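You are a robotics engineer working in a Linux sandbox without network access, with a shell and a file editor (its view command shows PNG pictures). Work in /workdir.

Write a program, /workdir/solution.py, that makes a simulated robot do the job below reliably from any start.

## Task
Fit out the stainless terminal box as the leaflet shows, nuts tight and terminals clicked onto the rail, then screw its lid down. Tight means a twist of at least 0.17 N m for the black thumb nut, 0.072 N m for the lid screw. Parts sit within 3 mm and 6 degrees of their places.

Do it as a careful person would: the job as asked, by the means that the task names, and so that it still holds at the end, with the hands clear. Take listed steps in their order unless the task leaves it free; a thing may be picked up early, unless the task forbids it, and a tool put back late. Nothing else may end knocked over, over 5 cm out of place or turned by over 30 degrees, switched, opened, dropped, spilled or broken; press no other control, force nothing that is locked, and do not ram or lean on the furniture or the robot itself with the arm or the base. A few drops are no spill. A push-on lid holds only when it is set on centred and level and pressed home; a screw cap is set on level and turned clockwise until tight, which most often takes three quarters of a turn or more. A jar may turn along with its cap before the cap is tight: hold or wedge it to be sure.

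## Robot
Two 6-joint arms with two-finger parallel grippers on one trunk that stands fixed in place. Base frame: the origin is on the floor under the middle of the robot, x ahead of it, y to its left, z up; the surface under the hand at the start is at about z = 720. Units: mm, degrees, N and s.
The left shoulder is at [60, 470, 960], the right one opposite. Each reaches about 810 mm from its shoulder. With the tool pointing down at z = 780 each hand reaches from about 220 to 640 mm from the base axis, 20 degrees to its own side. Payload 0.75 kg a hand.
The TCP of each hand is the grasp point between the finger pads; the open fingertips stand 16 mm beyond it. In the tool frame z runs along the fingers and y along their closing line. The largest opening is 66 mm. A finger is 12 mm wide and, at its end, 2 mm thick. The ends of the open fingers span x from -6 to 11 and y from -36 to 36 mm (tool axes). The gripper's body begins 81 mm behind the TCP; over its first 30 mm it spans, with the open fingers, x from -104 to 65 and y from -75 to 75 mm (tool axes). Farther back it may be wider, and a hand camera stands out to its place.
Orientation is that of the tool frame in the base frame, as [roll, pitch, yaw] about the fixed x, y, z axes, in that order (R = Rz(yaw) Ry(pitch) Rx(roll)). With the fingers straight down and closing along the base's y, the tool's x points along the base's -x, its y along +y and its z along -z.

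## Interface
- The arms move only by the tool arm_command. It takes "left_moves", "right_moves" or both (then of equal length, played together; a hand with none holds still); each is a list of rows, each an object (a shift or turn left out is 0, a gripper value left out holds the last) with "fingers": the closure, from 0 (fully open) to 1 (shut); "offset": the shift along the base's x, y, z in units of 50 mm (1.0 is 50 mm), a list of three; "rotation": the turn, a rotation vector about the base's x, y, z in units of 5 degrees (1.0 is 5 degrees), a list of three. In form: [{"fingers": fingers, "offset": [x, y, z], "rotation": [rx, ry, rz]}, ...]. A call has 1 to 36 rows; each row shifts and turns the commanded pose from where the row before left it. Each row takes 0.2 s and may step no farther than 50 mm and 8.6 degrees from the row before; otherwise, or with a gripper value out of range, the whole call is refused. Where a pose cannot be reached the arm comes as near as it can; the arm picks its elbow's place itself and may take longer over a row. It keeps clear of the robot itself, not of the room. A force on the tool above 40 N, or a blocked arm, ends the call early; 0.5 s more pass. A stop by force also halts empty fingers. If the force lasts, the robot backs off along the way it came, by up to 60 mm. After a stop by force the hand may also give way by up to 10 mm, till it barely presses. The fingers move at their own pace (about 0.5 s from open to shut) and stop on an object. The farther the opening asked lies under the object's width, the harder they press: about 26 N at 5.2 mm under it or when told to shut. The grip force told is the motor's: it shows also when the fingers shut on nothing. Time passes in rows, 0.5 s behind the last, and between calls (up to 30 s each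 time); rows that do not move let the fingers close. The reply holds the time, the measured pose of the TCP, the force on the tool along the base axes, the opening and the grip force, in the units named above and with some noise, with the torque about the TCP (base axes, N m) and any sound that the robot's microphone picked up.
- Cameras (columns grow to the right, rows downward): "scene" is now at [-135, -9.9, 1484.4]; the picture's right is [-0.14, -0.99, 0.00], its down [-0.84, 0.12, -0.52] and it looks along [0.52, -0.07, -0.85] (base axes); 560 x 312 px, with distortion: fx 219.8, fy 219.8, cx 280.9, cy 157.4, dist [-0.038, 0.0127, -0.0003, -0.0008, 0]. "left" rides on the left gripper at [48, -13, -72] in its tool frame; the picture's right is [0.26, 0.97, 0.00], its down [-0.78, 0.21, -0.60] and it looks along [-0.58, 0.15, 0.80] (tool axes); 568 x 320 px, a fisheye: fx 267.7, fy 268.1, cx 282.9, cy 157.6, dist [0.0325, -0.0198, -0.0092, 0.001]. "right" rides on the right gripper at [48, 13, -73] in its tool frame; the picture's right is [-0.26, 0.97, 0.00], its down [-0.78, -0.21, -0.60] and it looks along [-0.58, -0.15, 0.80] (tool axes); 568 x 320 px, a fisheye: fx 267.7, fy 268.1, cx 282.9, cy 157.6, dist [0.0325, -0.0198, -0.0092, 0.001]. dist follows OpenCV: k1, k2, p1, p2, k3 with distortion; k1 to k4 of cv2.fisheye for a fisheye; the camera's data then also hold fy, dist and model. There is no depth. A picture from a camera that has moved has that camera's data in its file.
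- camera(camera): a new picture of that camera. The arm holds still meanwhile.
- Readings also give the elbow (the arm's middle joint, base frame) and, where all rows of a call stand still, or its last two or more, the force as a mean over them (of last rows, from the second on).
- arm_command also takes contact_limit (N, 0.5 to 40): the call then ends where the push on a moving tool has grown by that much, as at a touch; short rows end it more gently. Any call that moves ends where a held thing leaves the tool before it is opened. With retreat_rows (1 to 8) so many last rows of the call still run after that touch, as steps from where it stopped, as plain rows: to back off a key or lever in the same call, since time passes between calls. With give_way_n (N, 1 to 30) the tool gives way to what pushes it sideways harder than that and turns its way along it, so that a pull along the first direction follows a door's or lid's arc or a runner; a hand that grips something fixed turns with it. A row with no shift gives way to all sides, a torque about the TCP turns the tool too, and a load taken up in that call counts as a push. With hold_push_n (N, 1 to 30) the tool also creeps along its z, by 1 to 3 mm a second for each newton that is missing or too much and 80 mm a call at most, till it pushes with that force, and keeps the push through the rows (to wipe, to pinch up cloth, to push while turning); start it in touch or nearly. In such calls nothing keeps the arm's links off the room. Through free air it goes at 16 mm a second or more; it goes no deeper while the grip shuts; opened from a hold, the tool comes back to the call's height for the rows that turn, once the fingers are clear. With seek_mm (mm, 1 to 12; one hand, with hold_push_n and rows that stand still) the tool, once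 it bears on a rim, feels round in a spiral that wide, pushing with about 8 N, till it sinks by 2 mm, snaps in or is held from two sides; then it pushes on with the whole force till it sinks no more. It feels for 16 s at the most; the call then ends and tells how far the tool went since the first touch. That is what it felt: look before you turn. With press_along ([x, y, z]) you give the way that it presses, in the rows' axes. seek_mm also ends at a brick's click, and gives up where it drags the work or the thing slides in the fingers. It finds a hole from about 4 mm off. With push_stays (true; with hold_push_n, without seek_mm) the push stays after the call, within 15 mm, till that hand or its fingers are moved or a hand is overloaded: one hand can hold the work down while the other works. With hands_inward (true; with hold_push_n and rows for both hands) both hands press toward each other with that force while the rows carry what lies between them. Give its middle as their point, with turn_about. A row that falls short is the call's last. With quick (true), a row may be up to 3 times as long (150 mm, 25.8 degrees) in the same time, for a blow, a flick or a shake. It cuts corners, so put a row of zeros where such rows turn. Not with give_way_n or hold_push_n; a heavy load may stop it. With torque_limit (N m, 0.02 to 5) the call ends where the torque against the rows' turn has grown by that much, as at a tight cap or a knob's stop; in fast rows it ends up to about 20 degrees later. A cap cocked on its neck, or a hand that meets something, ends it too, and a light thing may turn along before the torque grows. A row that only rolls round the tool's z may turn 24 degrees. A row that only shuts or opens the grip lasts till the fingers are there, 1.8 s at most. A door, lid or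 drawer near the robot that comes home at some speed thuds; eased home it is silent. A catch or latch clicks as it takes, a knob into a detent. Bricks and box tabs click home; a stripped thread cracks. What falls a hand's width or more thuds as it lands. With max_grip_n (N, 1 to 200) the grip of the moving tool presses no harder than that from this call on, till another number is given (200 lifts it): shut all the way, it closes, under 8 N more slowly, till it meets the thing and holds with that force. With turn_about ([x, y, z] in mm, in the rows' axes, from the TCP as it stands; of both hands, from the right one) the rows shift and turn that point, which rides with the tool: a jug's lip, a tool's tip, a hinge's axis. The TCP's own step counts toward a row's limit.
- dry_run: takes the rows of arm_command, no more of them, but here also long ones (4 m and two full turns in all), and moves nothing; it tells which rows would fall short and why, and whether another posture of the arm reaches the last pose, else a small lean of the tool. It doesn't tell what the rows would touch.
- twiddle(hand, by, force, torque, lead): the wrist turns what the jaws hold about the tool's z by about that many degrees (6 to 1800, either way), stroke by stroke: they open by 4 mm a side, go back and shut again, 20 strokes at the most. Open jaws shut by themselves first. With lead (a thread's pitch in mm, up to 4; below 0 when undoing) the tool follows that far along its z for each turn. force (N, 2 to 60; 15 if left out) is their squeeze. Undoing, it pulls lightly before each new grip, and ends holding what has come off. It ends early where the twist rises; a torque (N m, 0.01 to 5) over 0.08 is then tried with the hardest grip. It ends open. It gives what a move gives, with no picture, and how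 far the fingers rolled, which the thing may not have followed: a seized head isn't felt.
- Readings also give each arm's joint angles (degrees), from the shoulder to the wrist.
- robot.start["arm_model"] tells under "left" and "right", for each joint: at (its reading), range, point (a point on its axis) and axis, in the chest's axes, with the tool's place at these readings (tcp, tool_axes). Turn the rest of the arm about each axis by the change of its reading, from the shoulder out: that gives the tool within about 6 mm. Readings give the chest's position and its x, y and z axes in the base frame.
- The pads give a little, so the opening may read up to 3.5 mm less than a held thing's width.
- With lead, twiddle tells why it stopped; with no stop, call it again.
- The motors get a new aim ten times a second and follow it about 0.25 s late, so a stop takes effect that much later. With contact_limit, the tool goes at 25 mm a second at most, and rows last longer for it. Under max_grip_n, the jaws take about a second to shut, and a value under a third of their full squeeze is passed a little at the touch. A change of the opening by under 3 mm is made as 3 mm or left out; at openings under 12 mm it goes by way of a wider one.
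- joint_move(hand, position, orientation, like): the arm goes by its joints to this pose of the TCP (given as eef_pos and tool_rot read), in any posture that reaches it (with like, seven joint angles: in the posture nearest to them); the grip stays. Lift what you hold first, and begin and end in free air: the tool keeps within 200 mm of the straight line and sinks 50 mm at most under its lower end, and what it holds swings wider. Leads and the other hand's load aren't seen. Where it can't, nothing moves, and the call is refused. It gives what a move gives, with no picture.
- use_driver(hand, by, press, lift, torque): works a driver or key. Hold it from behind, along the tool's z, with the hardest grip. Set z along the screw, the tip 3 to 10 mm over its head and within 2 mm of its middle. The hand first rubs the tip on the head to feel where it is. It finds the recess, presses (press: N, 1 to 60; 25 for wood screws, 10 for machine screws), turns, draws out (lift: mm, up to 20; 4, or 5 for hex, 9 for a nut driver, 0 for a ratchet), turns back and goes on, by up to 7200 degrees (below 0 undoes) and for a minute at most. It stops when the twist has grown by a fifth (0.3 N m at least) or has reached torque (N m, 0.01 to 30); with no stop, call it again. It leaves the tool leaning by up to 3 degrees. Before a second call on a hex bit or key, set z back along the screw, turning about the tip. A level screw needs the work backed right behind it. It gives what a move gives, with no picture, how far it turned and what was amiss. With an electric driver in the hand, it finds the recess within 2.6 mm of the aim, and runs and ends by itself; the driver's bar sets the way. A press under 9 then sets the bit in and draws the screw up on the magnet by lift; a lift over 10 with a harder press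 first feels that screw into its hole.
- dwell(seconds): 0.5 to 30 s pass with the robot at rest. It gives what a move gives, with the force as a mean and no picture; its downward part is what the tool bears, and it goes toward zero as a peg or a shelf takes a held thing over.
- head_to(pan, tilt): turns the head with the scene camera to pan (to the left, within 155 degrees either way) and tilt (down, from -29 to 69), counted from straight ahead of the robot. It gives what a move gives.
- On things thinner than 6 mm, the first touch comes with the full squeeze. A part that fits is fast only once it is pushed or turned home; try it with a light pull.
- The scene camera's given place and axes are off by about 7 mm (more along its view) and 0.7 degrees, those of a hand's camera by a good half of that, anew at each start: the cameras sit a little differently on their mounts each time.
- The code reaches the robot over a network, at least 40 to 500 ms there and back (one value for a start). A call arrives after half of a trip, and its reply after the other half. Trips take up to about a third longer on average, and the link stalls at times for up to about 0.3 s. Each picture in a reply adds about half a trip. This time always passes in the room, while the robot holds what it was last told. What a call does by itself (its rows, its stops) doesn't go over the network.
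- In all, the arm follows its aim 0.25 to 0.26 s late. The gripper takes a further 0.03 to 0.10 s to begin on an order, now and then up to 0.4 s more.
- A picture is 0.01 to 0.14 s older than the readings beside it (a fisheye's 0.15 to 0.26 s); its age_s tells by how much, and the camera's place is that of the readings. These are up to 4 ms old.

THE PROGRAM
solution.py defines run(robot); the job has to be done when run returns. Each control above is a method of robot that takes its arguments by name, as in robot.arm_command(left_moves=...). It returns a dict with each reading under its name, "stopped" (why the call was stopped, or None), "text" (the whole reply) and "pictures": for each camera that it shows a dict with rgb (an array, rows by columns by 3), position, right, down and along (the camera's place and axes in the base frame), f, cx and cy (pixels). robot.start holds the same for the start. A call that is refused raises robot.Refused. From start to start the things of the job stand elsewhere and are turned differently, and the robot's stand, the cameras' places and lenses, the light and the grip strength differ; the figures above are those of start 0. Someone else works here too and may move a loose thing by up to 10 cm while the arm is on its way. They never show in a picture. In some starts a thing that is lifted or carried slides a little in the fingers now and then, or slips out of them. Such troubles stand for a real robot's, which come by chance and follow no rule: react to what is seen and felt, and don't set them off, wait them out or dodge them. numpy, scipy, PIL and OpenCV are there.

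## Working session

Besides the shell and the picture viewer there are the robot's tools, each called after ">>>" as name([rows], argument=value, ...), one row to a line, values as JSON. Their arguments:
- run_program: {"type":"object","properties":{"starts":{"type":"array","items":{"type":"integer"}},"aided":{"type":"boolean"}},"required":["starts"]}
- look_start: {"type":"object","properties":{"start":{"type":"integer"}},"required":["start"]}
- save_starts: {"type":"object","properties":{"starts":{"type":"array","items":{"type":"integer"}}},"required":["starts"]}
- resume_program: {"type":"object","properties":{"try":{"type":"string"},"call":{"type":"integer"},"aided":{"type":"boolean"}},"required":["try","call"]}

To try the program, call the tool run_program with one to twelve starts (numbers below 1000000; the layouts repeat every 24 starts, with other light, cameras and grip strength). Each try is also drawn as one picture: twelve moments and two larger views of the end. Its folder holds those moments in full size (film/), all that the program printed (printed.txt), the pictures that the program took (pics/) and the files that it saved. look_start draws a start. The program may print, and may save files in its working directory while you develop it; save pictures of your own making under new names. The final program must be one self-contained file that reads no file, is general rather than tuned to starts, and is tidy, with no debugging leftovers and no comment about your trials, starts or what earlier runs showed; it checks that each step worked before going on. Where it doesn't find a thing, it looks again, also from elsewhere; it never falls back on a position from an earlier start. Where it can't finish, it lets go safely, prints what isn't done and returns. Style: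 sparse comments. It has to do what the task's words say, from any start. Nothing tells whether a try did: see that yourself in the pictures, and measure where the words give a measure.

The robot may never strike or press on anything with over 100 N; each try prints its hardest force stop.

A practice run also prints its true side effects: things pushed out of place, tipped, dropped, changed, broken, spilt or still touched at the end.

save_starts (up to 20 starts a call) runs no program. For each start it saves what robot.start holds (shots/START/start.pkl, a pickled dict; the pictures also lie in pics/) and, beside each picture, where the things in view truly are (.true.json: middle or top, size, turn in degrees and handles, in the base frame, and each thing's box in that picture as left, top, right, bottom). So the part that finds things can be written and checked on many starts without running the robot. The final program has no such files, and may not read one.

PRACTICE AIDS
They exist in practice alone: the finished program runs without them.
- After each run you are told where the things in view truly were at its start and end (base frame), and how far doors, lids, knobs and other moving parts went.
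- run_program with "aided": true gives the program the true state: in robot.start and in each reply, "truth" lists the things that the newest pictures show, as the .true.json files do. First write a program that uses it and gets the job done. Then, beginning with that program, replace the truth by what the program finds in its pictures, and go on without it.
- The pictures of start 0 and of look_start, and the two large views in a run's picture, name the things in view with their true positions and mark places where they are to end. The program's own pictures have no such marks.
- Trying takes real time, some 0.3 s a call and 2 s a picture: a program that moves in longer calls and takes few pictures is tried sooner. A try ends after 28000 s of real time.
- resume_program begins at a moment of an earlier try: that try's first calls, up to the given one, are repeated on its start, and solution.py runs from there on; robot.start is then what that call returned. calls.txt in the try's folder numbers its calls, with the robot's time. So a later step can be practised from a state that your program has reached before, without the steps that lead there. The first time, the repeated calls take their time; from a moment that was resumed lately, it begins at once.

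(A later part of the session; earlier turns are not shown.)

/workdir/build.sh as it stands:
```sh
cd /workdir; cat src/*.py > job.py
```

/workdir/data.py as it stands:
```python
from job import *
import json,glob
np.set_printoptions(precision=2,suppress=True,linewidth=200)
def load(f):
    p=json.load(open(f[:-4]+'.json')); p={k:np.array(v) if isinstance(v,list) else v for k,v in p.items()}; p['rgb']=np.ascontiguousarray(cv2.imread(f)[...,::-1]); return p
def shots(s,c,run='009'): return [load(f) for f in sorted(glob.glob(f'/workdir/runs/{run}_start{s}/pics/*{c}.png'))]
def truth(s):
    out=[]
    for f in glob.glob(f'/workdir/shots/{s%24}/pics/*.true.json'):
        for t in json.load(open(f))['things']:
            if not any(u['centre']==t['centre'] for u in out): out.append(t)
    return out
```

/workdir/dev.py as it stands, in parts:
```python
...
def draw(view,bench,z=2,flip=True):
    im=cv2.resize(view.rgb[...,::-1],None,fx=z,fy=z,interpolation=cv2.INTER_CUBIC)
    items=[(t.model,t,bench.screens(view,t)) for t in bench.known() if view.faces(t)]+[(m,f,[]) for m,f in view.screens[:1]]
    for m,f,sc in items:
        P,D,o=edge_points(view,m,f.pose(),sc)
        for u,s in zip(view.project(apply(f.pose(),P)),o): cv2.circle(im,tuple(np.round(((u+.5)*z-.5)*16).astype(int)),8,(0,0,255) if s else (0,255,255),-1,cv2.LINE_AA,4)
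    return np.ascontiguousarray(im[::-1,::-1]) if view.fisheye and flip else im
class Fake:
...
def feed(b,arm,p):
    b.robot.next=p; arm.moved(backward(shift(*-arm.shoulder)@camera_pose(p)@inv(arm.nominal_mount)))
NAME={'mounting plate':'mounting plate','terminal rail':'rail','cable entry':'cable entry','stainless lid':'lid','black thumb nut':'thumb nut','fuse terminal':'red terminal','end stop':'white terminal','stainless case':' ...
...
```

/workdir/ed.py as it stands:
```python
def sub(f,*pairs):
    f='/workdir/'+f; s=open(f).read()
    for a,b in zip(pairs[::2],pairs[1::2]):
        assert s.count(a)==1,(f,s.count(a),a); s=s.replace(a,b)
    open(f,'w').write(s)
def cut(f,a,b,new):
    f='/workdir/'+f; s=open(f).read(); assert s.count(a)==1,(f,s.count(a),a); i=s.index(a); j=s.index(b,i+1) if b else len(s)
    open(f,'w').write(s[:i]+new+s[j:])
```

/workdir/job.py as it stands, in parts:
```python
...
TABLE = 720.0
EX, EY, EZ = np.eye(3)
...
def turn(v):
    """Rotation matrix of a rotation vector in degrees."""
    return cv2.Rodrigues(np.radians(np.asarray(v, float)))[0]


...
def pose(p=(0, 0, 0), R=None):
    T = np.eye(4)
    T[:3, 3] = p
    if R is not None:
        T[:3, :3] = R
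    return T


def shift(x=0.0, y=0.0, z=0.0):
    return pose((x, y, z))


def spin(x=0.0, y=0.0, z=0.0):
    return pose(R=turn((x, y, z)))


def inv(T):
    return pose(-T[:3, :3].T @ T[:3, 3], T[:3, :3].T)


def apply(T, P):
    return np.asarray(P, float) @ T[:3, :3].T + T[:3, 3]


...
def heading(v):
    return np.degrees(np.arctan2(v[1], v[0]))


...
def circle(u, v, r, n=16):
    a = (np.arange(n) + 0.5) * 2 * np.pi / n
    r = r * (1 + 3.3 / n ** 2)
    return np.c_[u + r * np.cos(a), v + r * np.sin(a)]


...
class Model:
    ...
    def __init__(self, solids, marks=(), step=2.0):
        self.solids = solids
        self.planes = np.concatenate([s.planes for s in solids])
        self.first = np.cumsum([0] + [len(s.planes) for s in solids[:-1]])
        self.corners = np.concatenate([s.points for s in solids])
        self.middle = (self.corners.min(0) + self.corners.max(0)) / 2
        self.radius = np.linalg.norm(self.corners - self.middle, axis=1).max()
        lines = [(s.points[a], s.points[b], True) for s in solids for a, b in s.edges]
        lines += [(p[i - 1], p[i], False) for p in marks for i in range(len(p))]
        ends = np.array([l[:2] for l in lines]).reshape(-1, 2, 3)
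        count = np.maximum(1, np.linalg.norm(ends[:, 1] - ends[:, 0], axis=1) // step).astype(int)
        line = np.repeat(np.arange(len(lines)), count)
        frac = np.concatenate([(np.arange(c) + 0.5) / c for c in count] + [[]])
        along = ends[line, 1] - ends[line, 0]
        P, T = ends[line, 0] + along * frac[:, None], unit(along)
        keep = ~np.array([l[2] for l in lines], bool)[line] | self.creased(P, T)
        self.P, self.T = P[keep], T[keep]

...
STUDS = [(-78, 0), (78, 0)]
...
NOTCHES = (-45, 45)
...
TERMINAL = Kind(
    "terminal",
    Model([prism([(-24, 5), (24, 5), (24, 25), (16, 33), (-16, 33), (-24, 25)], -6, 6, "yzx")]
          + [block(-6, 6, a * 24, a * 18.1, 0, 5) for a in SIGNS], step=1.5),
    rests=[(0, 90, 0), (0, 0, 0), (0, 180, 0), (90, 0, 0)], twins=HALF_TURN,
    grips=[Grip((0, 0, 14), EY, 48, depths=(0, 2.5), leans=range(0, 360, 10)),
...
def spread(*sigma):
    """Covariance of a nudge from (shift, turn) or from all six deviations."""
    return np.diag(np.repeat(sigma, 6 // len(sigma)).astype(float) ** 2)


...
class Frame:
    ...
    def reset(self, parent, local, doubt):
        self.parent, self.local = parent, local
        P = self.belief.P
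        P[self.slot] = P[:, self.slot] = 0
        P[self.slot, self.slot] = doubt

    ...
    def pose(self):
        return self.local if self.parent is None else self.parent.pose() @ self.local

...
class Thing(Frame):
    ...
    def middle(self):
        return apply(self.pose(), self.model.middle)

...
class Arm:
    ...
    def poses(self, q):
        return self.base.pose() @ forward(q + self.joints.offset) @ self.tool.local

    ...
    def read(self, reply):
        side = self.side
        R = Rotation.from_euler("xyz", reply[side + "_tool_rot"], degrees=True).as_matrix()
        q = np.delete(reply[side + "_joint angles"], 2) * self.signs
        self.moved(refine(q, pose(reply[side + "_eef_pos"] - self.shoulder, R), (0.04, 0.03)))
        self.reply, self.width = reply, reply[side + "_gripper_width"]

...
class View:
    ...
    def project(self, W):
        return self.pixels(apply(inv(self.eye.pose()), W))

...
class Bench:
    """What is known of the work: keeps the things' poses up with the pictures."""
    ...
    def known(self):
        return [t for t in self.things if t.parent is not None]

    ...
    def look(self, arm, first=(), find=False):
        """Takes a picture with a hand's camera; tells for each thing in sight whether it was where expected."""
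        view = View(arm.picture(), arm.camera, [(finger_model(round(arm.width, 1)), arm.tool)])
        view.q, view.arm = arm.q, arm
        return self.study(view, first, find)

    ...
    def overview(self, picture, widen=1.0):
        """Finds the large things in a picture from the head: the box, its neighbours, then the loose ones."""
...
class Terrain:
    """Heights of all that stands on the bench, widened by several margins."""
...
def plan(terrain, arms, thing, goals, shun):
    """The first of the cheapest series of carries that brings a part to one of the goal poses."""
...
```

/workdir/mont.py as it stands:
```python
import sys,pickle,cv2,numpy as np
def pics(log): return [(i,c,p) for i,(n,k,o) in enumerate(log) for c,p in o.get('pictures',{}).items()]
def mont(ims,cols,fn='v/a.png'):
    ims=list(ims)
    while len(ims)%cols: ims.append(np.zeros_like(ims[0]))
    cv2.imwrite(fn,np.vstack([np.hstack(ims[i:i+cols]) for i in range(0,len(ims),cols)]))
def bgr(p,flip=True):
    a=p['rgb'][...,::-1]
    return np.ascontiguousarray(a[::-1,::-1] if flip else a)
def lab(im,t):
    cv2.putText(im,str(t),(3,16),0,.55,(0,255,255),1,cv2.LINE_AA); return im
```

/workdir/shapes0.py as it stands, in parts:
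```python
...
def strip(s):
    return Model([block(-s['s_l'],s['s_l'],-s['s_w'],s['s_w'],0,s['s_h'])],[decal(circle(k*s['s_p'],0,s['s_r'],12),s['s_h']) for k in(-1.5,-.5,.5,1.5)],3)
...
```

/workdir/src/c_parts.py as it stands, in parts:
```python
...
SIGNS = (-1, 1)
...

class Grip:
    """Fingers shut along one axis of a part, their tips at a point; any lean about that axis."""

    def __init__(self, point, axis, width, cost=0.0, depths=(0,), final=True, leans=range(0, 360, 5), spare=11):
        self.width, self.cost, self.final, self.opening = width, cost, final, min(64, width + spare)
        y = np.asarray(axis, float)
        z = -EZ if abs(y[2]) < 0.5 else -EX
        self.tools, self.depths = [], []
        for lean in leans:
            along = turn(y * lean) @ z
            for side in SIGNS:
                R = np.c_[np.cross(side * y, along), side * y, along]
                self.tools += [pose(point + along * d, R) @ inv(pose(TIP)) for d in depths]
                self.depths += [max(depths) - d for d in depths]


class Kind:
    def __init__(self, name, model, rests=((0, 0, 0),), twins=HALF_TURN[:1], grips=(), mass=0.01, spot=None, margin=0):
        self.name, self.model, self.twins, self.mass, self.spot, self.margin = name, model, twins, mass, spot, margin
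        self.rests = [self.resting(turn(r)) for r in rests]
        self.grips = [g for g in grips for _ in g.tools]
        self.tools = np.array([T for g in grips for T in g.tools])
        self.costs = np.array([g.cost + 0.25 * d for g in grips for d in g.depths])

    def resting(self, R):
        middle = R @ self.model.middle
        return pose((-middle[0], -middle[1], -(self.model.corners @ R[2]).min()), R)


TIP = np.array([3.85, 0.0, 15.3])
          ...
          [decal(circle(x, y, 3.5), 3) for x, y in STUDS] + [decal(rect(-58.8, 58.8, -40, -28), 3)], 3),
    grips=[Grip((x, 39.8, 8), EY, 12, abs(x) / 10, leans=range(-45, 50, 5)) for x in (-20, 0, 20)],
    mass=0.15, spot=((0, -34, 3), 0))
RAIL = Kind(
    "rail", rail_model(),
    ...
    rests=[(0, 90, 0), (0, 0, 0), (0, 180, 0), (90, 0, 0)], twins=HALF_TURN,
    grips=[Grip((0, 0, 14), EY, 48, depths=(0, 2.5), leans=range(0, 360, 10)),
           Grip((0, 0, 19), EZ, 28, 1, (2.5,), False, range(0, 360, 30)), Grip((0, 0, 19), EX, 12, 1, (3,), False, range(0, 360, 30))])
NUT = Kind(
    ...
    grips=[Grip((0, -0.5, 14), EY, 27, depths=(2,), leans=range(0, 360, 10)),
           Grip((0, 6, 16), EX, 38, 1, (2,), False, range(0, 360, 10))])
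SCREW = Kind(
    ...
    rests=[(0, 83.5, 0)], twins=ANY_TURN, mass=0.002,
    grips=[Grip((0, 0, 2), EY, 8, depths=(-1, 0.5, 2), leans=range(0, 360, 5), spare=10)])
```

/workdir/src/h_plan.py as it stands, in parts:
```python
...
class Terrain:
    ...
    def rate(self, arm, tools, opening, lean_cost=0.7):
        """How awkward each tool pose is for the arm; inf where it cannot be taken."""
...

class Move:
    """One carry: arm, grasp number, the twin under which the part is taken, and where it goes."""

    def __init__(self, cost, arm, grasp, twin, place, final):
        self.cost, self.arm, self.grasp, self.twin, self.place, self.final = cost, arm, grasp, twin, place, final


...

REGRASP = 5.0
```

```bash
cd /workdir && cat > p1.py <<'EOF'
from dev import *
import sys
BOXES={0:(465,-50),1:(465,-100),2:(415,-100),5:(515,50),8:(465,-50),9:(465,-50),13:(565,-100),15:(515,-100),23:(515,-100),16:(415,100),17:(415,0),22:(415,0),21:(515,-50)}
BOXES.update({k:(465,50) for k in (3,4,6,7,10,12)}); BOXES.update({k:(465,0) for k in (11,14,18,19,20)})
def staged(s,cls=Bench):
    b=cls(Fake(s)); x,y=BOXES[s%24]; Z=spread(0,0)
    b.box.reset(b.world,shift(x,y,TABLE)@spin(z=-90),Z); b.leaflet.reset(b.world,shift(x+200,y,TABLE),Z)
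    b.strip.reset(b.world,shift(x+80,y-265,TABLE)@spin(z=-90),Z); b.stand.reset(b.world,shift(x,y-385,TABLE),Z)
    for t in truth(s):
        n=NAME.get(t['name'],t['name']); c=[u for u in b.parts if str(u)==n and u.parent is None]
        if c:
            u=c[0]; rest=u.kind.rests[1 if u.kind is TERMINAL and t['tilt']<45 else 0]
            u.reset(b.world,shift(*t['centre'][:2],TABLE)@spin(z=t['yaw'])@rest,Z)
    return b
def seats(b):
    yield b.plate,shift(z=9)
    yield b.rail,shift(z=12)
    for n,(x,y) in zip(b.nuts,STUDS): yield n,shift(x,y,13.5)
    for i,t in enumerate(b.terminals): yield t,shift(-52+13*i,0,22)
    for e,x in zip(b.entries,NOTCHES): yield e,shift(x,-76.25,39.5)
    yield b.lid,shift(z=64.5)
if __name__=='__main__':
  for s in map(int,sys.argv[1:]):
    b=staged(s); t0=time.time(); out=[]
    for th,L in seats(b):
        if th.parent is None: continue
        goals=[b.box.pose()@L@w for w in th.kind.twins]; txt=''
        for n in range(4):
            ter=Terrain([t for t in b.known() if t is not th])
            m=plan(ter,b.arms,th,goals,lambda a:np.zeros(len(th.kind.grips)))
            if not np.isfinite(m.cost): txt+='FAIL'; break
            A=th.pose()@m.twin@th.kind.tools[m.grasp]; P=goals[m.place] if m.final else m.place; B=P@th.kind.tools[m.grasp]
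            txt+=(f'[{m.cost:.0f}]' if n==0 else '')+f"{m.arm.side[0].upper()}{np.degrees(np.arcsin(A[2,0])):.0f}>{np.degrees(np.arcsin(B[2,0])):.0f} "
            th.local=P
            if m.final: break
        th.local=goals[0]; out.append(str(th)[:3]+txt.strip())
    print(s,round(time.time()-t0),' | '.join(out),flush=True)
EOF
export OMP_NUM_THREADS=1; (python p1.py $(seq 0 11) > v/o1 2>&1 &  python p1.py $(seq 12 23) > v/o2 2>&1; wait); cat v/o1 v/o2
```

```text
0 13 mouFAIL | rai[0]R-5>-5 | thu[4]R-20>-20 | thu[0]R0>0 | gre[14]R40>-50 | gre[12]R40>-50 R-20>-20 | gre[17]R0>0 R40>-50 R10>10 | gre[22]R30>30 R40>-50 R10>10 | blu[14]R40>-50 R-10>-10 | blu[17]R10>10 R40>-50 R0>0 | red[12]R40>-50 R0>0 | gre[15]R40>-50 R0>0 | whi[17]R10>10 R40>-50 R0>0 | cabFAIL | cab[2]R-20>-20 | lid[2]L25>25
1 14 mouFAIL | rai[0]R-5>-5 | thu[0]R10>10 | thu[0]R0>0 | gre[12]R40>-50 | gre[17]R10>10 L40>-50 R-10>-10 | gre[19]R30>30 L40>-50 R-10>-10 | gre[18]R0>0 L40>-50 R-10>-10 | blu[16]R-50>40 R0>0 | blu[18]R-0>-0 L40>-50 R-10>-10 | red[18]R-0>-0 L40>-50 R-10>-10 | gre[18]R10>10 L40>-50 R-10>-10 | whiFAIL | cab[0]R10>10 | cab[0]R0>0 | lid[7]L-10>-10 R0>0
2 20 mouFAIL | raiFAIL | thu[0]R10>10 | thu[1]R20>20 | gre[24]R40>40 L40>-50 L20>20 | gre[25]R-20>-20 L40>-50 R-20>-20 | gre[24]R10>10 L10>10 L40>-50 R-20>-20 | gre[32]R-30>-30 L-0>-0 L40>-50 R-20>-20 | blu[23]R10>10 L10>10 L40>-50 R-20>-20 | blu[13]R-50>40 | red[26]R-20>-20 L40>-50 R-20>-20 | gre[34]R-30>-30 L-0>-0 L40>-50 R-20>-20 | whi[31]R-40>-40 L40>-50 R-20>-20 | cab[0]R0>0 | cab[0]R0>0 | lid[8]L0>0 L30>30
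3 14 mouFAIL | rai[0]L5>5 | thu[2]L-20>-20 | thu[0]R10>10 | gre[19]R30>30 R40>-50 L-10>-10 | gre[12]R40>-50 L-10>-10 | gre[17]R10>10 R40>-50 L-10>-10 | gre[21]R-30>-30 R40>-50 L-10>-10 | blu[17]L-10>-10 L40>-50 L0>0 | blu[17]R0>0 R-50>40 | red[17]R0>0 R40>-50 R20>20 | gre[9]R30>30 R20>20 | whi[18]R20>20 R40>-50 R20>20 | cab[0]L0>0 | cab[0]R-10>-10 | lid[0]L0>0
4 15 mouFAIL | rai[0]L5>5 | thu[5]R0>0 L0>0 | thu[2]L20>20 | gre[21]R0>0 L40>-50 L-10>-10 | gre[20]R20>20 R40>-50 L0>0 | gre[20]R20>20 R40>-50 L0>0 | greFAIL | blu[20]R10>10 R40>-50 L0>0 | bluFAIL | red[17]R-0>-0 R40>-50 R20>20 | gre[13]R40>-50 R20>20 | whi[17]R0>0 R40>-50 R20>20 | cab[7]R20>20 L0>0 | cab[7]R10>10 R0>0 | lid[0]L0>0
5 15 mouFAIL | rai[3]L-15>-15 | thu[0]L0>0 | thu[3]R-20>-20 | gre[16]L10>10 L40>-50 L0>0 | gre[17]R-10>-10 L40>-50 L10>10 | greFAIL | gre[18]R-10>-10 L40>-50 L10>10 | blu[15]R40>-50 L10>10 | blu[20]R0>0 R40>-50 L-20>-20 | red[19]R10>10 R-50>40 | gre[20]R10>10 R40>-50 R30>30 | whi[25]R-30>-30 R40>-50 R30>30 | cab[0]L0>0 | cab[0]R10>10 | lid[1]L15>15
6 16 mouFAIL | raiFAIL | thu[6]R-10>-10 L0>0 | thu[0]R10>10 | gre[20]L-0>-0 L40>-50 L-10>-10 | gre[19]R-0>-0 R40>-50 L0>0 | greFAIL | gre[18]L-20>-20 L40>-50 L0>0 | blu[20]R10>10 R40>-50 L0>0 | blu[13]R-50>40 | red[20]R-10>-10 R40>-50 R20>20 | gre[19]R30>30 R40>-50 R20>20 | whi[17]R0>0 R40>-50 R20>20 | cab[13]R40>40 R20>20 | cab[3]R0>0 | lid[0]L0>0
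7 13 mouFAIL | rai[0]L-5>-5 | thu[2]L-20>-20 | thu[2]L-20>-20 | greFAIL | gre[17]R40>-50 L0>0 | gre[14]R-50>40 L-10>-10 | gre[19]R10>10 L-50>40 | bluFAIL | blu[17]R10>10 R40>-50 L-10>-10 | red[13]R-50>40 | gre[20]R-20>-20 R-50>40 R20>20 | whiFAIL | cab[5]R0>0 L0>0 | cab[0]R0>0 | lid[0]L0>0
8 15 mouFAIL | rai[0]R0>0 | thu[2]L-20>-20 | thu[0]R0>0 | gre[14]R40>-50 | gre[21]R10>10 L40>-50 R-10>-10 | gre[19]R-20>-20 L-50>40 | gre[12]R40>-50 R-10>-10 | blu[20]R10>10 L-50>40 R-10>-10 | blu[21]R10>10 L40>-50 R-10>-10 | red[20]R10>10 L-50>40 R-10>-10 | gre[23]R30>30 L40>-50 R-10>-10 | whi[12]R40>-50 R0>0 | cab[7]R20>20 R0>0 | lid[2]L25>25
9 12 mouFAIL | rai[0]R-5>-5 | thu[3]R-20>-20 | thu[0]R0>0 | gre[18]R-10>-10 L40>-50 L20>20 | gre[21]R-30>-30 L40>-50 R-10>-10 | gre[14]R40>-50 R-20>-20 | gre[19]R-20>-20 L40>-50 R-10>-10 | blu[14]R40>-50 R-20>-20 | blu[19]R10>10 R-50>40 | red[16]R40>-50 R20>20 | gre[18]R-10>-10 L40>-50 R-10>-10 | whi[16]R-0>-0 R40>-50 R0>0 | cab[0]R0>0 | cab[0]R-10>-10 | lid[5]L-25>-25
10 11 mouFAIL | rai[0]L5>5 | thu[5]R0>0 L0>0 | thu[0]R10>10 | gre[16]R40>-50 L20>20 | gre[20]R-0>-0 L40>-50 L0>0 | gre[27]R40>40 L40>-50 L0>0 | gre[20]R-0>-0 L-50>40 | blu[17]R-50>40 L0>0 | blu[18]R20>20 R40>-50 L-10>-10 | red[17]R-0>-0 R40>-50 R20>20 | gre[12]R40>-50 R20>20 | whiFAIL | cab[7]R20>20 L0>0 | cabFAIL | lid[0]L0>0
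11 14 mouFAIL | rai[1]R20>20 | thu[6]R10>10 L0>0 | thu[5]L-30>-30 | greFAIL | gre[20]L0>0 L40>-50 L10>10 | gre[20]R-30>-30 L40>-50 L-10>-10 | gre[21]R10>10 R40>-50 L10>10 | blu[17]R10>10 R40>-50 R-20>-20 | blu[24]R30>30 R40>-50 R-20>-20 | red[21]R30>30 L40>-50 R-10>-10 | gre[19]R-10>-10 R40>-50 R10>10 | whi[17]R10>10 R40>-50 R0>0 | cab[7]R30>30 R-10>-10 | cab[0]R0>0 | lid[1]L15>15
12 14 mouFAIL | rai[0]L5>5 | thu[6]R0>0 L0>0 | thu[2]R-20>-20 | gre[15]R40>-50 L0>0 | gre[20]R20>20 R40>-50 L0>0 | greFAIL | greFAIL | blu[17]L-0>-0 L40>-50 L0>0 | blu[18]R-0>-0 R-50>40 | red[18]R-0>-0 R40>-50 R20>20 | gre[16]R-0>-0 R40>-50 R20>20 | whi[18]R-10>-10 R40>-50 R20>20 | cab[2]R20>20 | cab[0]L-10>-10 | lid[0]L0>0
13 15 mouFAIL | rai[2]R20>20 | thuFAIL | thu[0]R0>0 | gre[19]R-0>-0 R40>-50 | gre[26]R-10>-10 R40>-50 R-40>-40 | gre[27]R30>30 L40>-50 R-30>-30 | gre[13]R40>-50 R20>20 | blu[18]R0>0 R40>-50 R20>20 | blu[13]R-50>40 | red[20]R30>30 R40>-50 R20>20 | gre[12]R40>-50 R10>10 | whi[16]R-0>-0 R40>-50 R10>10 | cab[0]R10>10 | cab[0]R0>0 | lid[7]L0>0 R20>20
14 13 mouFAIL | rai[1]L15>15 | thu[0]L0>0 | thu[0]R-10>-10 | gre[22]R20>20 R40>-50 | greFAIL | gre[14]R40>-50 R20>20 | gre[19]R20>20 R40>-50 R20>20 | blu[21]L30>30 L40>-50 L10>10 | blu[18]R-10>-10 R40>-50 R10>10 | red[18]L-20>-20 L40>-50 R-10>-10 | gre[13]R40>-50 R10>10 | whi[17]R10>10 R40>-50 R10>10 | cab[0]R-10>-10 | cab[0]R0>0 | lid[1]L15>15
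15 14 mouFAIL | rai[0]R-5>-5 | thu[5]R20>20 | thu[0]R10>10 | gre[12]R40>-50 | gre[11]R40>-50 R10>10 | gre[18]R30>30 L40>-50 R10>10 | gre[15]R-50>40 R10>10 | blu[18]R10>10 L40>-50 R10>10 | blu[16]R-10>-10 L40>-50 R0>0 | red[17]R-10>-10 R40>-50 R0>0 | gre[10]R40>-50 R0>0 | whiFAIL | cab[0]R-10>-10 | cab[5]R20>20 | lid[7]L-20>-20 R5>5
16 15 mouFAIL | raiFAIL | thu[0]L0>0 | thu[0]R10>10 | greFAIL | gre[23]R10>10 L10>10 L40>-50 L10>10 | gre[26]R0>0 R40>-50 R20>20 L10>10 | gre[27]R0>0 R40>-50 R20>20 L10>10 | blu[22]L-0>-0 L40>-50 L10>10 | bluFAIL | red[14]R-50>40 | gre[14]R-50>40 R20>20 | whi[18]R-0>-0 R40>-50 R20>20 | cabFAIL | cab[0]R-10>-10 | lid[0]L0>0
17 12 mouFAIL | raiFAIL | thu[12]R20>20 | thu[3]L-20>-20 | gre[17]R10>10 R40>-50 | greFAIL | gre[25]R10>10 L10>10 L40>-50 L0>0 | gre[16]R40>-50 R10>10 | blu[18]R10>10 R40>-50 R20>20 | bluFAIL | red[14]R40>-50 R20>20 | gre[18]R0>0 R40>-50 R10>10 | whi[18]R0>0 R40>-50 R10>10 | cab[4]R0>0 | cab[0]R10>10 | lid[0]L5>5
18 16 mouFAIL | rai[1]L15>15 | thu[6]R0>0 L0>0 | thu[1]R10>10 | gre[12]R40>-50 | gre[20]R-30>-30 L40>-50 L10>10 | gre[30]R30>30 R30>30 L40>-50 L10>10 | gre[20]R10>10 L-50>40 | blu[17]R-10>-10 R40>-50 R20>20 | blu[18]R-0>-0 R40>-50 R10>10 | red[18]R0>0 R40>-50 R10>10 | greFAIL | whi[16]R10>10 R40>-50 R0>0 | cab[7]R0>0 L0>0 | cab[3]R30>30 | lid[1]L15>15
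19 16 mouFAIL | rai[2]R-15>-15 | thu[5]R0>0 L0>0 | thu[0]R0>0 | gre[20]R10>10 R40>-50 L-10>-10 | gre[23]R-30>-30 L-50>40 L10>10 | gre[19]R-20>-20 L-50>40 | gre[20]R-0>-0 L-50>40 | bluFAIL | bluFAIL | red[21]R30>30 R40>-50 R-10>-10 | gre[24]R-0>-0 R40>-50 R-10>-10 | whi[20]R30>30 R40>-50 R-10>-10 | cab[0]R10>10 | cab[5]R10>10 | lid[1]L15>15
20 16 mouFAIL | raiFAIL | thu[7]R-20>-20 L0>0 | thu[0]R0>0 | gre[17]R-0>-0 R40>-50 | gre[19]R-10>-10 L40>-50 L10>10 | gre[18]R10>10 R40>-50 R20>20 | gre[13]R40>-50 R20>20 | blu[18]R10>10 R40>-50 R20>20 | blu[17]R0>0 R40>-50 R10>10 | red[17]R0>0 R40>-50 R10>10 | gre[17]R10>10 R40>-50 R10>10 | whi[18]R0>0 R40>-50 R-10>-10 | cab[4]R-10>-10 | cabFAIL | lid[1]L15>15
21 13 mouFAIL | rai[6]R5>5 R20>20 | thu[3]L-20>-20 | thu[0]R0>0 | greFAIL | gre[19]R0>0 R40>-50 R-30>-30 | gre[20]R30>30 R40>-50 R20>20 | gre[12]R40>-50 R20>20 | blu[18]R10>10 R40>-50 R20>20 | blu[17]R0>0 R40>-50 R10>10 | red[18]R20>20 R40>-50 R10>10 | gre[16]R10>10 R40>-50 R10>10 | whi[12]R40>-50 R0>0 | cabFAIL | cab[7]R-10>-10 R0>0 | lid[7]L40>40
22 8 mouFAIL | rai[2]L10>10 | thuFAIL | thu[0]R0>0 | gre[14]R40>-50 | gre[21]R-10>-10 R40>-50 R20>20 | gre[14]R40>-50 R20>20 | greFAIL | blu[18]R-10>-10 R40>-50 R20>20 | blu[17]R-0>-0 R40>-50 R0>0 | red[14]R40>-50 R0>0 | gre[12]R40>-50 R0>0 | whi[23]R-30>-30 R40>-50 R0>0 | cab[0]R-10>-10 | cab[11]R30>30 R0>0 | lid[0]L5>5
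23 11 mouFAIL | rai[0]R5>5 | thu[5]R20>20 | thu[1]R20>20 | gre[16]R-10>-10 R40>-50 R20>20 | gre[19]R30>30 L40>-50 R10>10 | gre[16]R0>0 R40>-50 R10>10 | gre[12]R40>-50 R10>10 | blu[21]R30>30 R40>-50 R10>10 | blu[13]R40>-50 R0>0 | red[11]R40>-50 R0>0 | gre[13]R40>-50 R0>0 | whiFAIL | cab[0]R0>0 | cabFAIL | lid[7]L-15>-15 R5>5
```

```bash
cd /workdir && cat > p2.py <<'EOF'
from dev import *
from mont import mont,lab
ims=[]
for s in (0,7):
    b=Bench(Fake(s)); v=b.overview(shots(s,'scene')[-1]); vs=[]
    for arm in b.arms[:1]:
        for k,p in enumerate(shots(s,arm.side)[1:]):
            feed(b,arm,p); b.look(arm,[b.box],False)
            if k in (2,3,7):
                im=draw(b.view,b,1,False)
                for x,z,c in ((182,833,(0,0,255)),(182,720,(0,255,0))):
                    for u in b.view.project(np.array([(x,y,z) for y in range(-600,600,20)])):
                        cv2.circle(im,tuple(u.round().astype(int).tolist()),1,c,-1)
                ims.append(np.ascontiguousarray(cv2.convertScaleAbs(im,alpha=1.5)[::-1,::-1]))
mont(ims,3)
EOF
python p2.py
```

```text
(no output)
```

View /workdir/v/a.png

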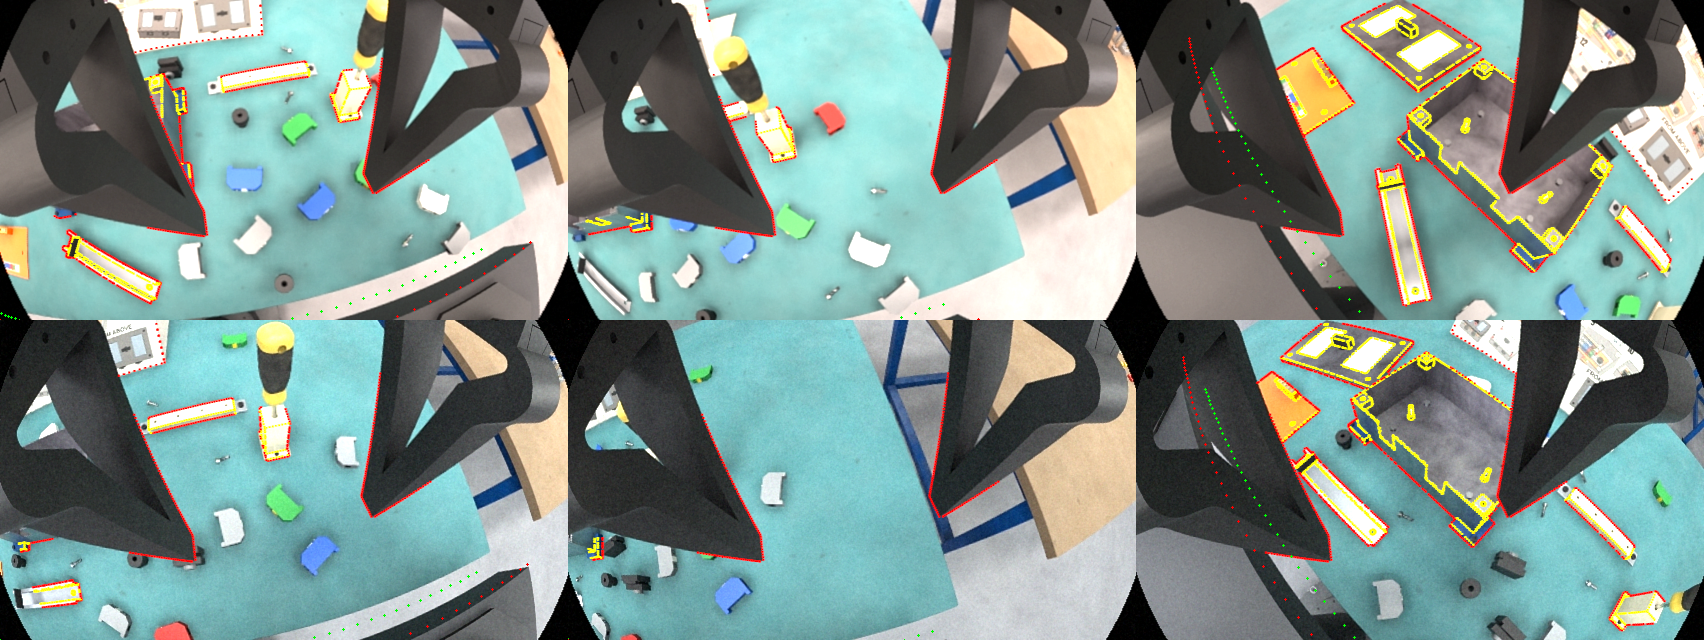

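```bash
cd /workdir && python - <<'EOF'
from ed import *
cut('src/c_parts.py','class Grip:','class Kind:','''class Grasp:
    """A tool pose in a part's frame; a square one meets two parallel faces, a final one will do for fitting."""

    def __init__(self, tool, width, cost, final, square):
        self.tool, self.width, self.cost, self.final, self.square = tool, width, cost, final, square
        self.opening = min(65, width + 11)


def grip(point, axis, width, cost=0.0, depths=(0,), final=True, leans=range(0, 360, 10), down=None):
    """Grasps that shut along one axis of a part, the tips at or past a point, with any lean about that axis."""
    y = np.asarray(axis, float)
    z = (-EZ if abs(y[2]) < 0.5 else -EX) if down is None else down
    return [Grasp(pose(point + along * d, np.c_[np.cross(side * y, along), side * y, along]) @ inv(pose(TIP)),
                  width, cost + 0.25 * (max(depths) - d), final, down is None)
            for along in (turn(y * lean) @ z for lean in leans) for side in SIGNS for d in depths]


''')
sub('src/c_parts.py','''        self.grips = [g for g in grips for _ in g.tools]
        self.tools = np.array([T for g in grips for T in g.tools])
        self.costs = np.array([g.cost + 0.25 * d for g in grips for d in g.depths])
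''','''        self.grasps = sum(grips, [])
''')
s=open('src/c_parts.py').read().replace('Grip(','grip(').replace(', leans=range(0, 360, 10))',')').replace(', False, range(0, 360, 10))',', False)').replace(', spare=10','')
s=s.replace("(2.5,), False, range(0, 360, 30))","(2.5,), False)")
s=s.replace("for x in (-20, 0, 20)],\n    mass=0.06","for x in (-20, 0, 20)]\n    + [grip((-60.5, 0, 18), EX, 3, 4, final=False, leans=range(-50, 55, 5))],\n    mass=0.06")
open('src/c_parts.py','w').write(s)
cut('src/h_plan.py','class Move:',None,'''REGRASP = 5.0


class Move:
    """One carry: the arm, its grasp, the twin under which the part is taken, and where it goes."""

    def __init__(self, cost, arm, grasp, twin, place, final):
        self.cost, self.arm, self.grasp, self.twin, self.place, self.final = cost, arm, grasp, twin, place, final


def skew_grasps(thing):
    """Grasps from every side, good enough to bring a small part into the open."""
    R, corners = thing.pose()[:3, :3], thing.model.corners
    height = np.ptp(corners @ R[2])
    point = thing.model.middle - R[2] * (height / 2 - max(2.0, 0.3 * height))
    axes = [R.T @ turn((0, 0, yaw)) @ EY for yaw in range(0, 180, 10)]
    widths = [2 * np.abs((corners - point) @ y).max() for y in axes]
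    return [g for y, width in zip(axes, widths) if width < 59
            for g in grip(point, y, width, 8, final=False, leans=range(-55, 60, 10), down=-R[2])]


def plan(terrain, arms, thing, goals, spare):
    """The first of the cheapest series of carries that brings a part to one of the goal poses."""
    kind = thing.kind

    def table(poses, grasps, lean_cost=0.7, spare=11):
        tools, opening = np.array([g.tool for g in grasps]), np.array([min(g.opening, g.width + spare) for g in grasps])
        extra = np.array([g.cost / 2 for g in grasps])
        return np.concatenate([terrain.rate(a, poses[:, None] @ tools, opening, lean_cost) + extra for a in arms], 1).astype(np.float32)

    grasps, twins = kind.grasps, thing.pose() @ np.array(kind.twins)
    starts, ends = table(twins, grasps), table(np.array(goals), grasps, 2.5, spare)
    ends[:, np.tile([not g.final for g in grasps], len(arms))] = np.inf
    total, stages = starts.min(0) + ends, np.zeros((0, 4, 4))
    if not total.min() < REGRASP:
        stages = terrain.stages(kind)
        held = table(stages, grasps)
        left = (held + ends.min(0)).min(1, initial=np.inf) + REGRASP
        for _ in range(2):
            left = np.minimum(left, (held + (held + left[:, None]).min(0, initial=np.inf)).min(1, initial=np.inf) + REGRASP)
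        left += np.linalg.norm(stages[:, :2, 3] - thing.pose()[:2, 3], axis=1) / 400
        total = np.r_[total, starts.min(0) + held + left[:, None]]
        if not np.isfinite(total.min()) and kind.model.radius < 40 and len(stages):
            grasps, best = skew_grasps(thing), np.argsort(left)[::4][:30]
            stages, starts = stages[best], table(twins[:1], grasps)
            stages = shift(*-thing.middle()[:2]) @ thing.pose() + np.array([shift(*apply(T, kind.model.middle)[:2]) - np.eye(4) for T in stages])
            total = np.r_[np.full((len(goals), starts.size), np.inf), starts + table(stages, grasps) + left[best, None]]
    place, column = np.unravel_index(total.argmin(), total.shape)
    final = place < len(goals)
    return Move(total[place, column], arms[column // len(grasps)], grasps[column % len(grasps)], kind.twins[starts[:, column].argmin()],
                place if final else stages[place - len(goals)], final)
''')
sub('p1.py','lambda a:np.zeros(len(th.kind.grips))','5','th.kind.tools[m.grasp]; P','m.grasp.tool; P','P@th.kind.tools[m.grasp]','P@m.grasp.tool',"txt+='FAIL'","txt+='FAIL'+str(th.middle()[:2].round())","yield b.plate,shift(z=9)","yield b.plate,shift(z=20)",
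'th.local=goals[0]; out.append(str(th)[:3]+txt.strip())','th.local=goals[0] if th is not b.plate else b.box.pose()@shift(z=9)\n        if "FAIL" in txt or "*" in txt or th.kind.mass>.05: out.append(str(th)[:3]+txt.strip())','{m.arm.side[0].upper()}',"{m.arm.side[0].upper()}{'' if m.grasp.square else '*'}")
EOF
sed -n 95,125p src/c_parts.py; sh build.sh; export OMP_NUM_THREADS=1; (python p1.py $(seq 0 11) > v/o1 2>&1 &  python p1.py $(seq 12 23) > v/o2 2>&1; wait); cat v/o1 v/o2
```

```text
TERMINAL = Kind(
    "terminal",
    Model([prism([(-24, 5), (24, 5), (24, 25), (16, 33), (-16, 33), (-24, 25)], -6, 6, "yzx")]
          + [block(-6, 6, a * 24, a * 18.1, 0, 5) for a in SIGNS], step=1.5),
    rests=[(0, 90, 0), (0, 0, 0), (0, 180, 0), (90, 0, 0)], twins=HALF_TURN,
    grips=[grip((0, 0, 14), EY, 48, depths=(0, 2.5)),
           grip((0, 0, 19), EZ, 28, 1, (2.5,), False), grip((0, 0, 19), EX, 12, 1, (3,), False, range(0, 360, 30))])
NUT = Kind(
    "thumb nut", Model([cylinder(0, 0, 12, 16, 28, n=24), cylinder(0, 0, 7, 0, 16)], [decal(circle(0, 0, 3.2), 28)], 1.5),
    rests=[(0, 0, 0), (0, 90, 0), (0, 180, 0)], twins=ANY_TURN,
    grips=[grip((0, 0, 22), EY, 24, depths=(3,))])
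ENTRY = Kind(
    "cable entry",
    Model([block(-19, 19, -9, 0, 0, 23.6), block(-14.5, 14.5, 0, 4, 0, 33.6), block(-19, 19, 4, 13, 0, 33.6),
           cylinder(0, 12, 8, -14, -9, "xzy", n=12)], step=1.5),
    rests=[(0, 0, 0), (-90, 0, 0), (0, 90, 0), (0, 180, 0)],
    grips=[grip((0, -0.5, 14), EY, 27, depths=(2,)),
           grip((0, 6, 16), EX, 38, 1, (2,), False)])
SCREW = Kind(
    "lid screw", Model([cylinder(0, 0, 4, 0, 4, n=12), cylinder(0, 0, 2, -17.5, 0, n=8)], step=1),
    rests=[(0, 83.5, 0)], twins=ANY_TURN, mass=0.002,
    grips=[grip((0, 0, 2), EY, 8, depths=(-1, 0.5, 2), leans=range(0, 360, 5))])
0 17 mouFAIL[332. 290.] | rai[0]R-5>-5 | cabFAIL[613.  12.] | lid[3]L25>25
1 18 mouFAIL[406. 303.] | rai[0]R-5>-5 | whiFAIL[ 710. -394.] | lid[7]L-10>-10 R0>0
2 24 mouFAIL[290. 179.] | rai[11]L-5>-5 R-15>-15 | lid[8]L0>0 L30>30
3 14 mouFAIL[331. 423.] | rai[0]L5>5 | lid[0]L0>0
4 22 mouFAIL[286. 254.] | rai[0]L5>5 | gre[20]R*-25>-25 L-0>-0 L40>-50 L0>0 | blu[20]R*-25>-25 R-50>40 | lid[0]L0>0
5 20 mouFAIL[368. 368.] | rai[3]L-15>-15 | gre[20]R*-25>-25 L0>0 L40>-50 L10>10 | lid[1]L15>15
6 20 mouFAIL[298. 338.] | rai[9]L-5>-5 L5>5 | gre[19]R*-25>-25 L0>0 L40>-50 L-10>-10 | lid[0]L0>0
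7 15 mouFAIL[305. 346.] | rai[0]L-5>-5 | greFAIL[ 709. -310.] | bluFAIL[595. -35.] | whiFAIL[601.  99.] | lid[0]L0>0
8 17 mouFAIL[321. 251.] | rai[0]R0>0 | lid[3]L25>25
9 18 mouFAIL[331. 216.] | rai[0]R-5>-5 | lid[6]L0>0 R0>0
10 18 mouFAIL[365. 317.] | rai[0]L5>5 | whiFAIL[596. -25.] | cab[14]R*15>15 R0>0 | lid[0]L0>0
11 19 mouFAIL[307. 349.] | rai[2]R20>20 | greFAIL[ 661. -269.] | lid[1]L15>15
12 20 mouFAIL[329. 343.] | rai[0]L5>5 | gre[27]R*-35>-35 L0>0 L40>-50 L0>0 | greFAIL[ 687. -253.] | lid[0]L0>0
13 21 mouFAIL[394. 260.] | rai[3]R20>20 | thuFAIL[ 640. -264.] | lid[7]L0>0 R20>20
14 17 mouFAIL[269. 423.] | rai[1]L15>15 | gre[21]R*35>35 L-0>-0 L40>-50 L10>10 | lid[1]L15>15
15 17 mouFAIL[376. 267.] | rai[0]R-5>-5 | whi[21]R*-35>-35 R-0>-0 L40>-50 R0>0 | lid[7]L-20>-20 R5>5
16 20 mouFAIL[323. 436.] | rai[15]L-25>-25 L10>10 | gre[22]R*35>35 L-30>-30 L40>-50 L0>0 | bluFAIL[ 672. -231.] | cab[20]L*5>5 L10>10 | lid[0]L0>0
17 17 mouFAIL[268. 255.] | rai[13]L-35>-35 L5>5 | gre[31]R*35>35 R10>10 L10>10 L40>-50 | bluFAIL[ 664. -270.] | lid[0]L5>5
18 19 mouFAIL[311. 327.] | rai[2]L15>15 | greFAIL[ 687. -349.] | lid[1]L15>15
19 19 mouFAIL[303. 251.] | rai[2]R-15>-15 | bluFAIL[596. -99.] | lid[1]L15>15
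20 20 mouFAIL[295. 271.] | rai[11]L-5>-5 L15>15 | cabFAIL[620. -63.] | lid[1]L15>15
21 23 mouFAIL[410. 220.] | rai[6]L0>0 R15>15 | gre[27]R*35>35 R-0>-0 L40>-50 R-30>-30 | cabFAIL[ 622. -182.] | lid[7]L10>10 R15>15
22 15 mouFAIL[249. 375.] | rai[2]L10>10 | thuFAIL[519. -30.] | gre[22]R*35>35 R0>0 R40>-50 R20>20 | lid[0]L5>5
23 15 mouFAIL[409. 221.] | rai[0]R5>5 | whi[19]R*25>25 L0>0 L40>-50 R0>0 | cab[17]R*35>35 R0>0 | lid[7]L-15>-15 R5>5
```

```bash
cd /workdir && python - <<'EOF'
from ed import *
cut('src/h_plan.py','def skew_grasps','def plan(','''def skew_grasps(terrain, arms, thing):
    """The handiest grasps from any side, good enough to bring a small part into the open."""
    T, corners = thing.pose(), thing.model.corners - thing.model.middle
    up = T[2, :3]
    found, height = [], np.ptp(corners @ up)
    for yaw in range(0, 180, 5):
        y = T[:3, :3].T @ turn((0, 0, yaw)) @ EY
        width, skew = 2 * np.abs(corners @ y).max(), np.degrees(np.arccos(min(1, np.abs(y).max())))
        for aside, level in ((0, -0.2), (0, 0.1), (-0.25, 0.1), (0.25, 0.1)) if width < 60 else ():
            point = thing.model.middle + level * height * up + aside * thing.model.radius * np.cross(y, up)
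            found += grip(point, y, width, 8 + skew / 5 + 8 * abs(aside) + 5 * level, final=False, leans=range(-55, 60, 5), down=-up)
    cost = rating(terrain, arms, T[None], found).reshape(len(arms), -1).min(0)
    return [found[i] for i in np.argsort(cost)[:60]]


def rating(terrain, arms, poses, grasps, lean_cost=0.7, spare=11):
    """Cost of holding a part in each pose (rows) with each arm and grasp (columns)."""
    tools, opening = np.array([g.tool for g in grasps]), np.array([min(g.opening, g.width + spare) for g in grasps])
    extra = np.array([g.cost / 2 for g in grasps])
    return np.concatenate([terrain.rate(a, poses[:, None] @ tools, opening, lean_cost) + extra for a in arms], 1).astype(np.float32)


''')
cut('src/h_plan.py','def plan(',None,'''def plan(terrain, arms, thing, goals, spare):
    """The first of the cheapest series of carries that brings a part to one of the goal poses."""
    kind, grasps, here = thing.kind, thing.kind.grasps, thing.pose()
    starts, ends = rating(terrain, arms, here @ np.array(kind.twins), grasps), rating(terrain, arms, np.array(goals), grasps, 2.5, spare)
    ends[:, np.tile([not g.final for g in grasps], len(arms))] = np.inf
    total, stages = starts.min(0) + ends, np.zeros((0, 4, 4))
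    if not total.min() < REGRASP:
        stages = terrain.stages(kind)
        held = rating(terrain, arms, stages, grasps)
        left = (held + ends.min(0)).min(1, initial=np.inf) + REGRASP
        for _ in range(2):
            left = np.minimum(left, (held + (held + left[:, None]).min(0, initial=np.inf)).min(1, initial=np.inf) + REGRASP)
        left += np.linalg.norm(stages[:, :2, 3] - here[:2, 3], axis=1) / 400
        total = np.r_[total, starts.min(0) + held + left[:, None]]
        if not np.isfinite(total.min()) and kind.model.radius < 40 and len(stages):
            grasps, spots = skew_grasps(terrain, arms, thing), terrain.spots(kind)
            stages = np.array([shift(*p) @ spin(z=yaw) @ shift(*-thing.middle()[:2]) @ here for p in spots for yaw in range(0, 360, 30)])
            starts, far = rating(terrain, arms, here[None], grasps), np.repeat(np.arange(len(spots)) / 3, 12)
            total = np.r_[np.full((len(goals), starts.size), np.inf), starts + rating(terrain, arms, stages, grasps) + far[:, None] + 4 * REGRASP]
    place, column = np.unravel_index(total.argmin(), total.shape)
    final = place < len(goals)
    return Move(total[place, column], arms[column // len(grasps)], grasps[column % len(grasps)], kind.twins[starts[:, column].argmin()],
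                place if final else stages[place - len(goals)], final)
''')
sub('src/c_parts.py','grip((x, 39.8, 8)','grip((x, 39.8, 9)')
sub('p1.py',"yield b.plate,shift(z=20)","yield b.plate,shift(z=23)","b.leaflet.reset(b.world,shift(x+200,y,TABLE),Z)","b.leaflet.reset(b.world,shift(x,y,0)@LEAF.get(s%24,shift(240,0,TABLE)),Z)","def staged","LEAF=pickle.load(open('/workdir/leaf.pkl','rb'))\ndef staged")
EOF
sh build.sh; cat > p3.py <<'EOF'
from dev import *
from mont import mont,lab
L={}; ims=[]
for s in range(24):
    b=Bench(Fake(s)); p=shots(s,'scene')[-1] if s<12 and s!=8 else b.robot.start['pictures']['scene']
    v=b.overview(p)
    if b.leaflet.parent and b.box.parent:
        T=b.leaflet.pose(); L[s]=shift(*-b.box.pose()[:2,3])@T; print(s,b.box.pose()[:2,3].round(),L[s][:2,3].round(),round(heading(T[:,0])))
    if s>11: ims.append(lab(draw(v,b,1),s))
pickle.dump(L,open('leaf.pkl','wb')); mont(ims,3)
EOF
python p3.py
```

```text
0 [473. -40.] [215. -75.] -8
1 [ 456. -101.] [157. -27.] 2
2 [405. -99.] [245.  19.] -5
3 [461.  53.] [243. -15.] 8
4 [473.  47.] [144. -11.] -5
5 [509.  40.] [217. -58.] 1
6 [459.  56.] [233. -16.] -10
7 [459.  53.] [237.  -5.] -1
8 [459. -50.] [231. -47.] -4
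9 [458. -46.] [234.  29.] -11
10 [464.  39.] [243. -38.] -3
11 [464.   5.] [194.   8.] -5
12 [467.  41.] [217. -18.] 3
13 [556. -93.] [151.  65.] 6
14 [456.  13.] [ 215. -106.] -2
15 [506. -92.] [229. -98.] 12
16 [414. 100.] [240. -64.] 6
17 [411.   2.] [228.  15.] 1
18 [478.  -5.] [255.  26.] -3
19 [464.   4.] [205. -43.] -3
20 [453.   3.] [ 227. -107.] 1
21 [511. -37.] [214. -87.] 0
22 [418.  -5.] [235. -25.] -5
23 [507. -94.] [222.  78.] -10
```

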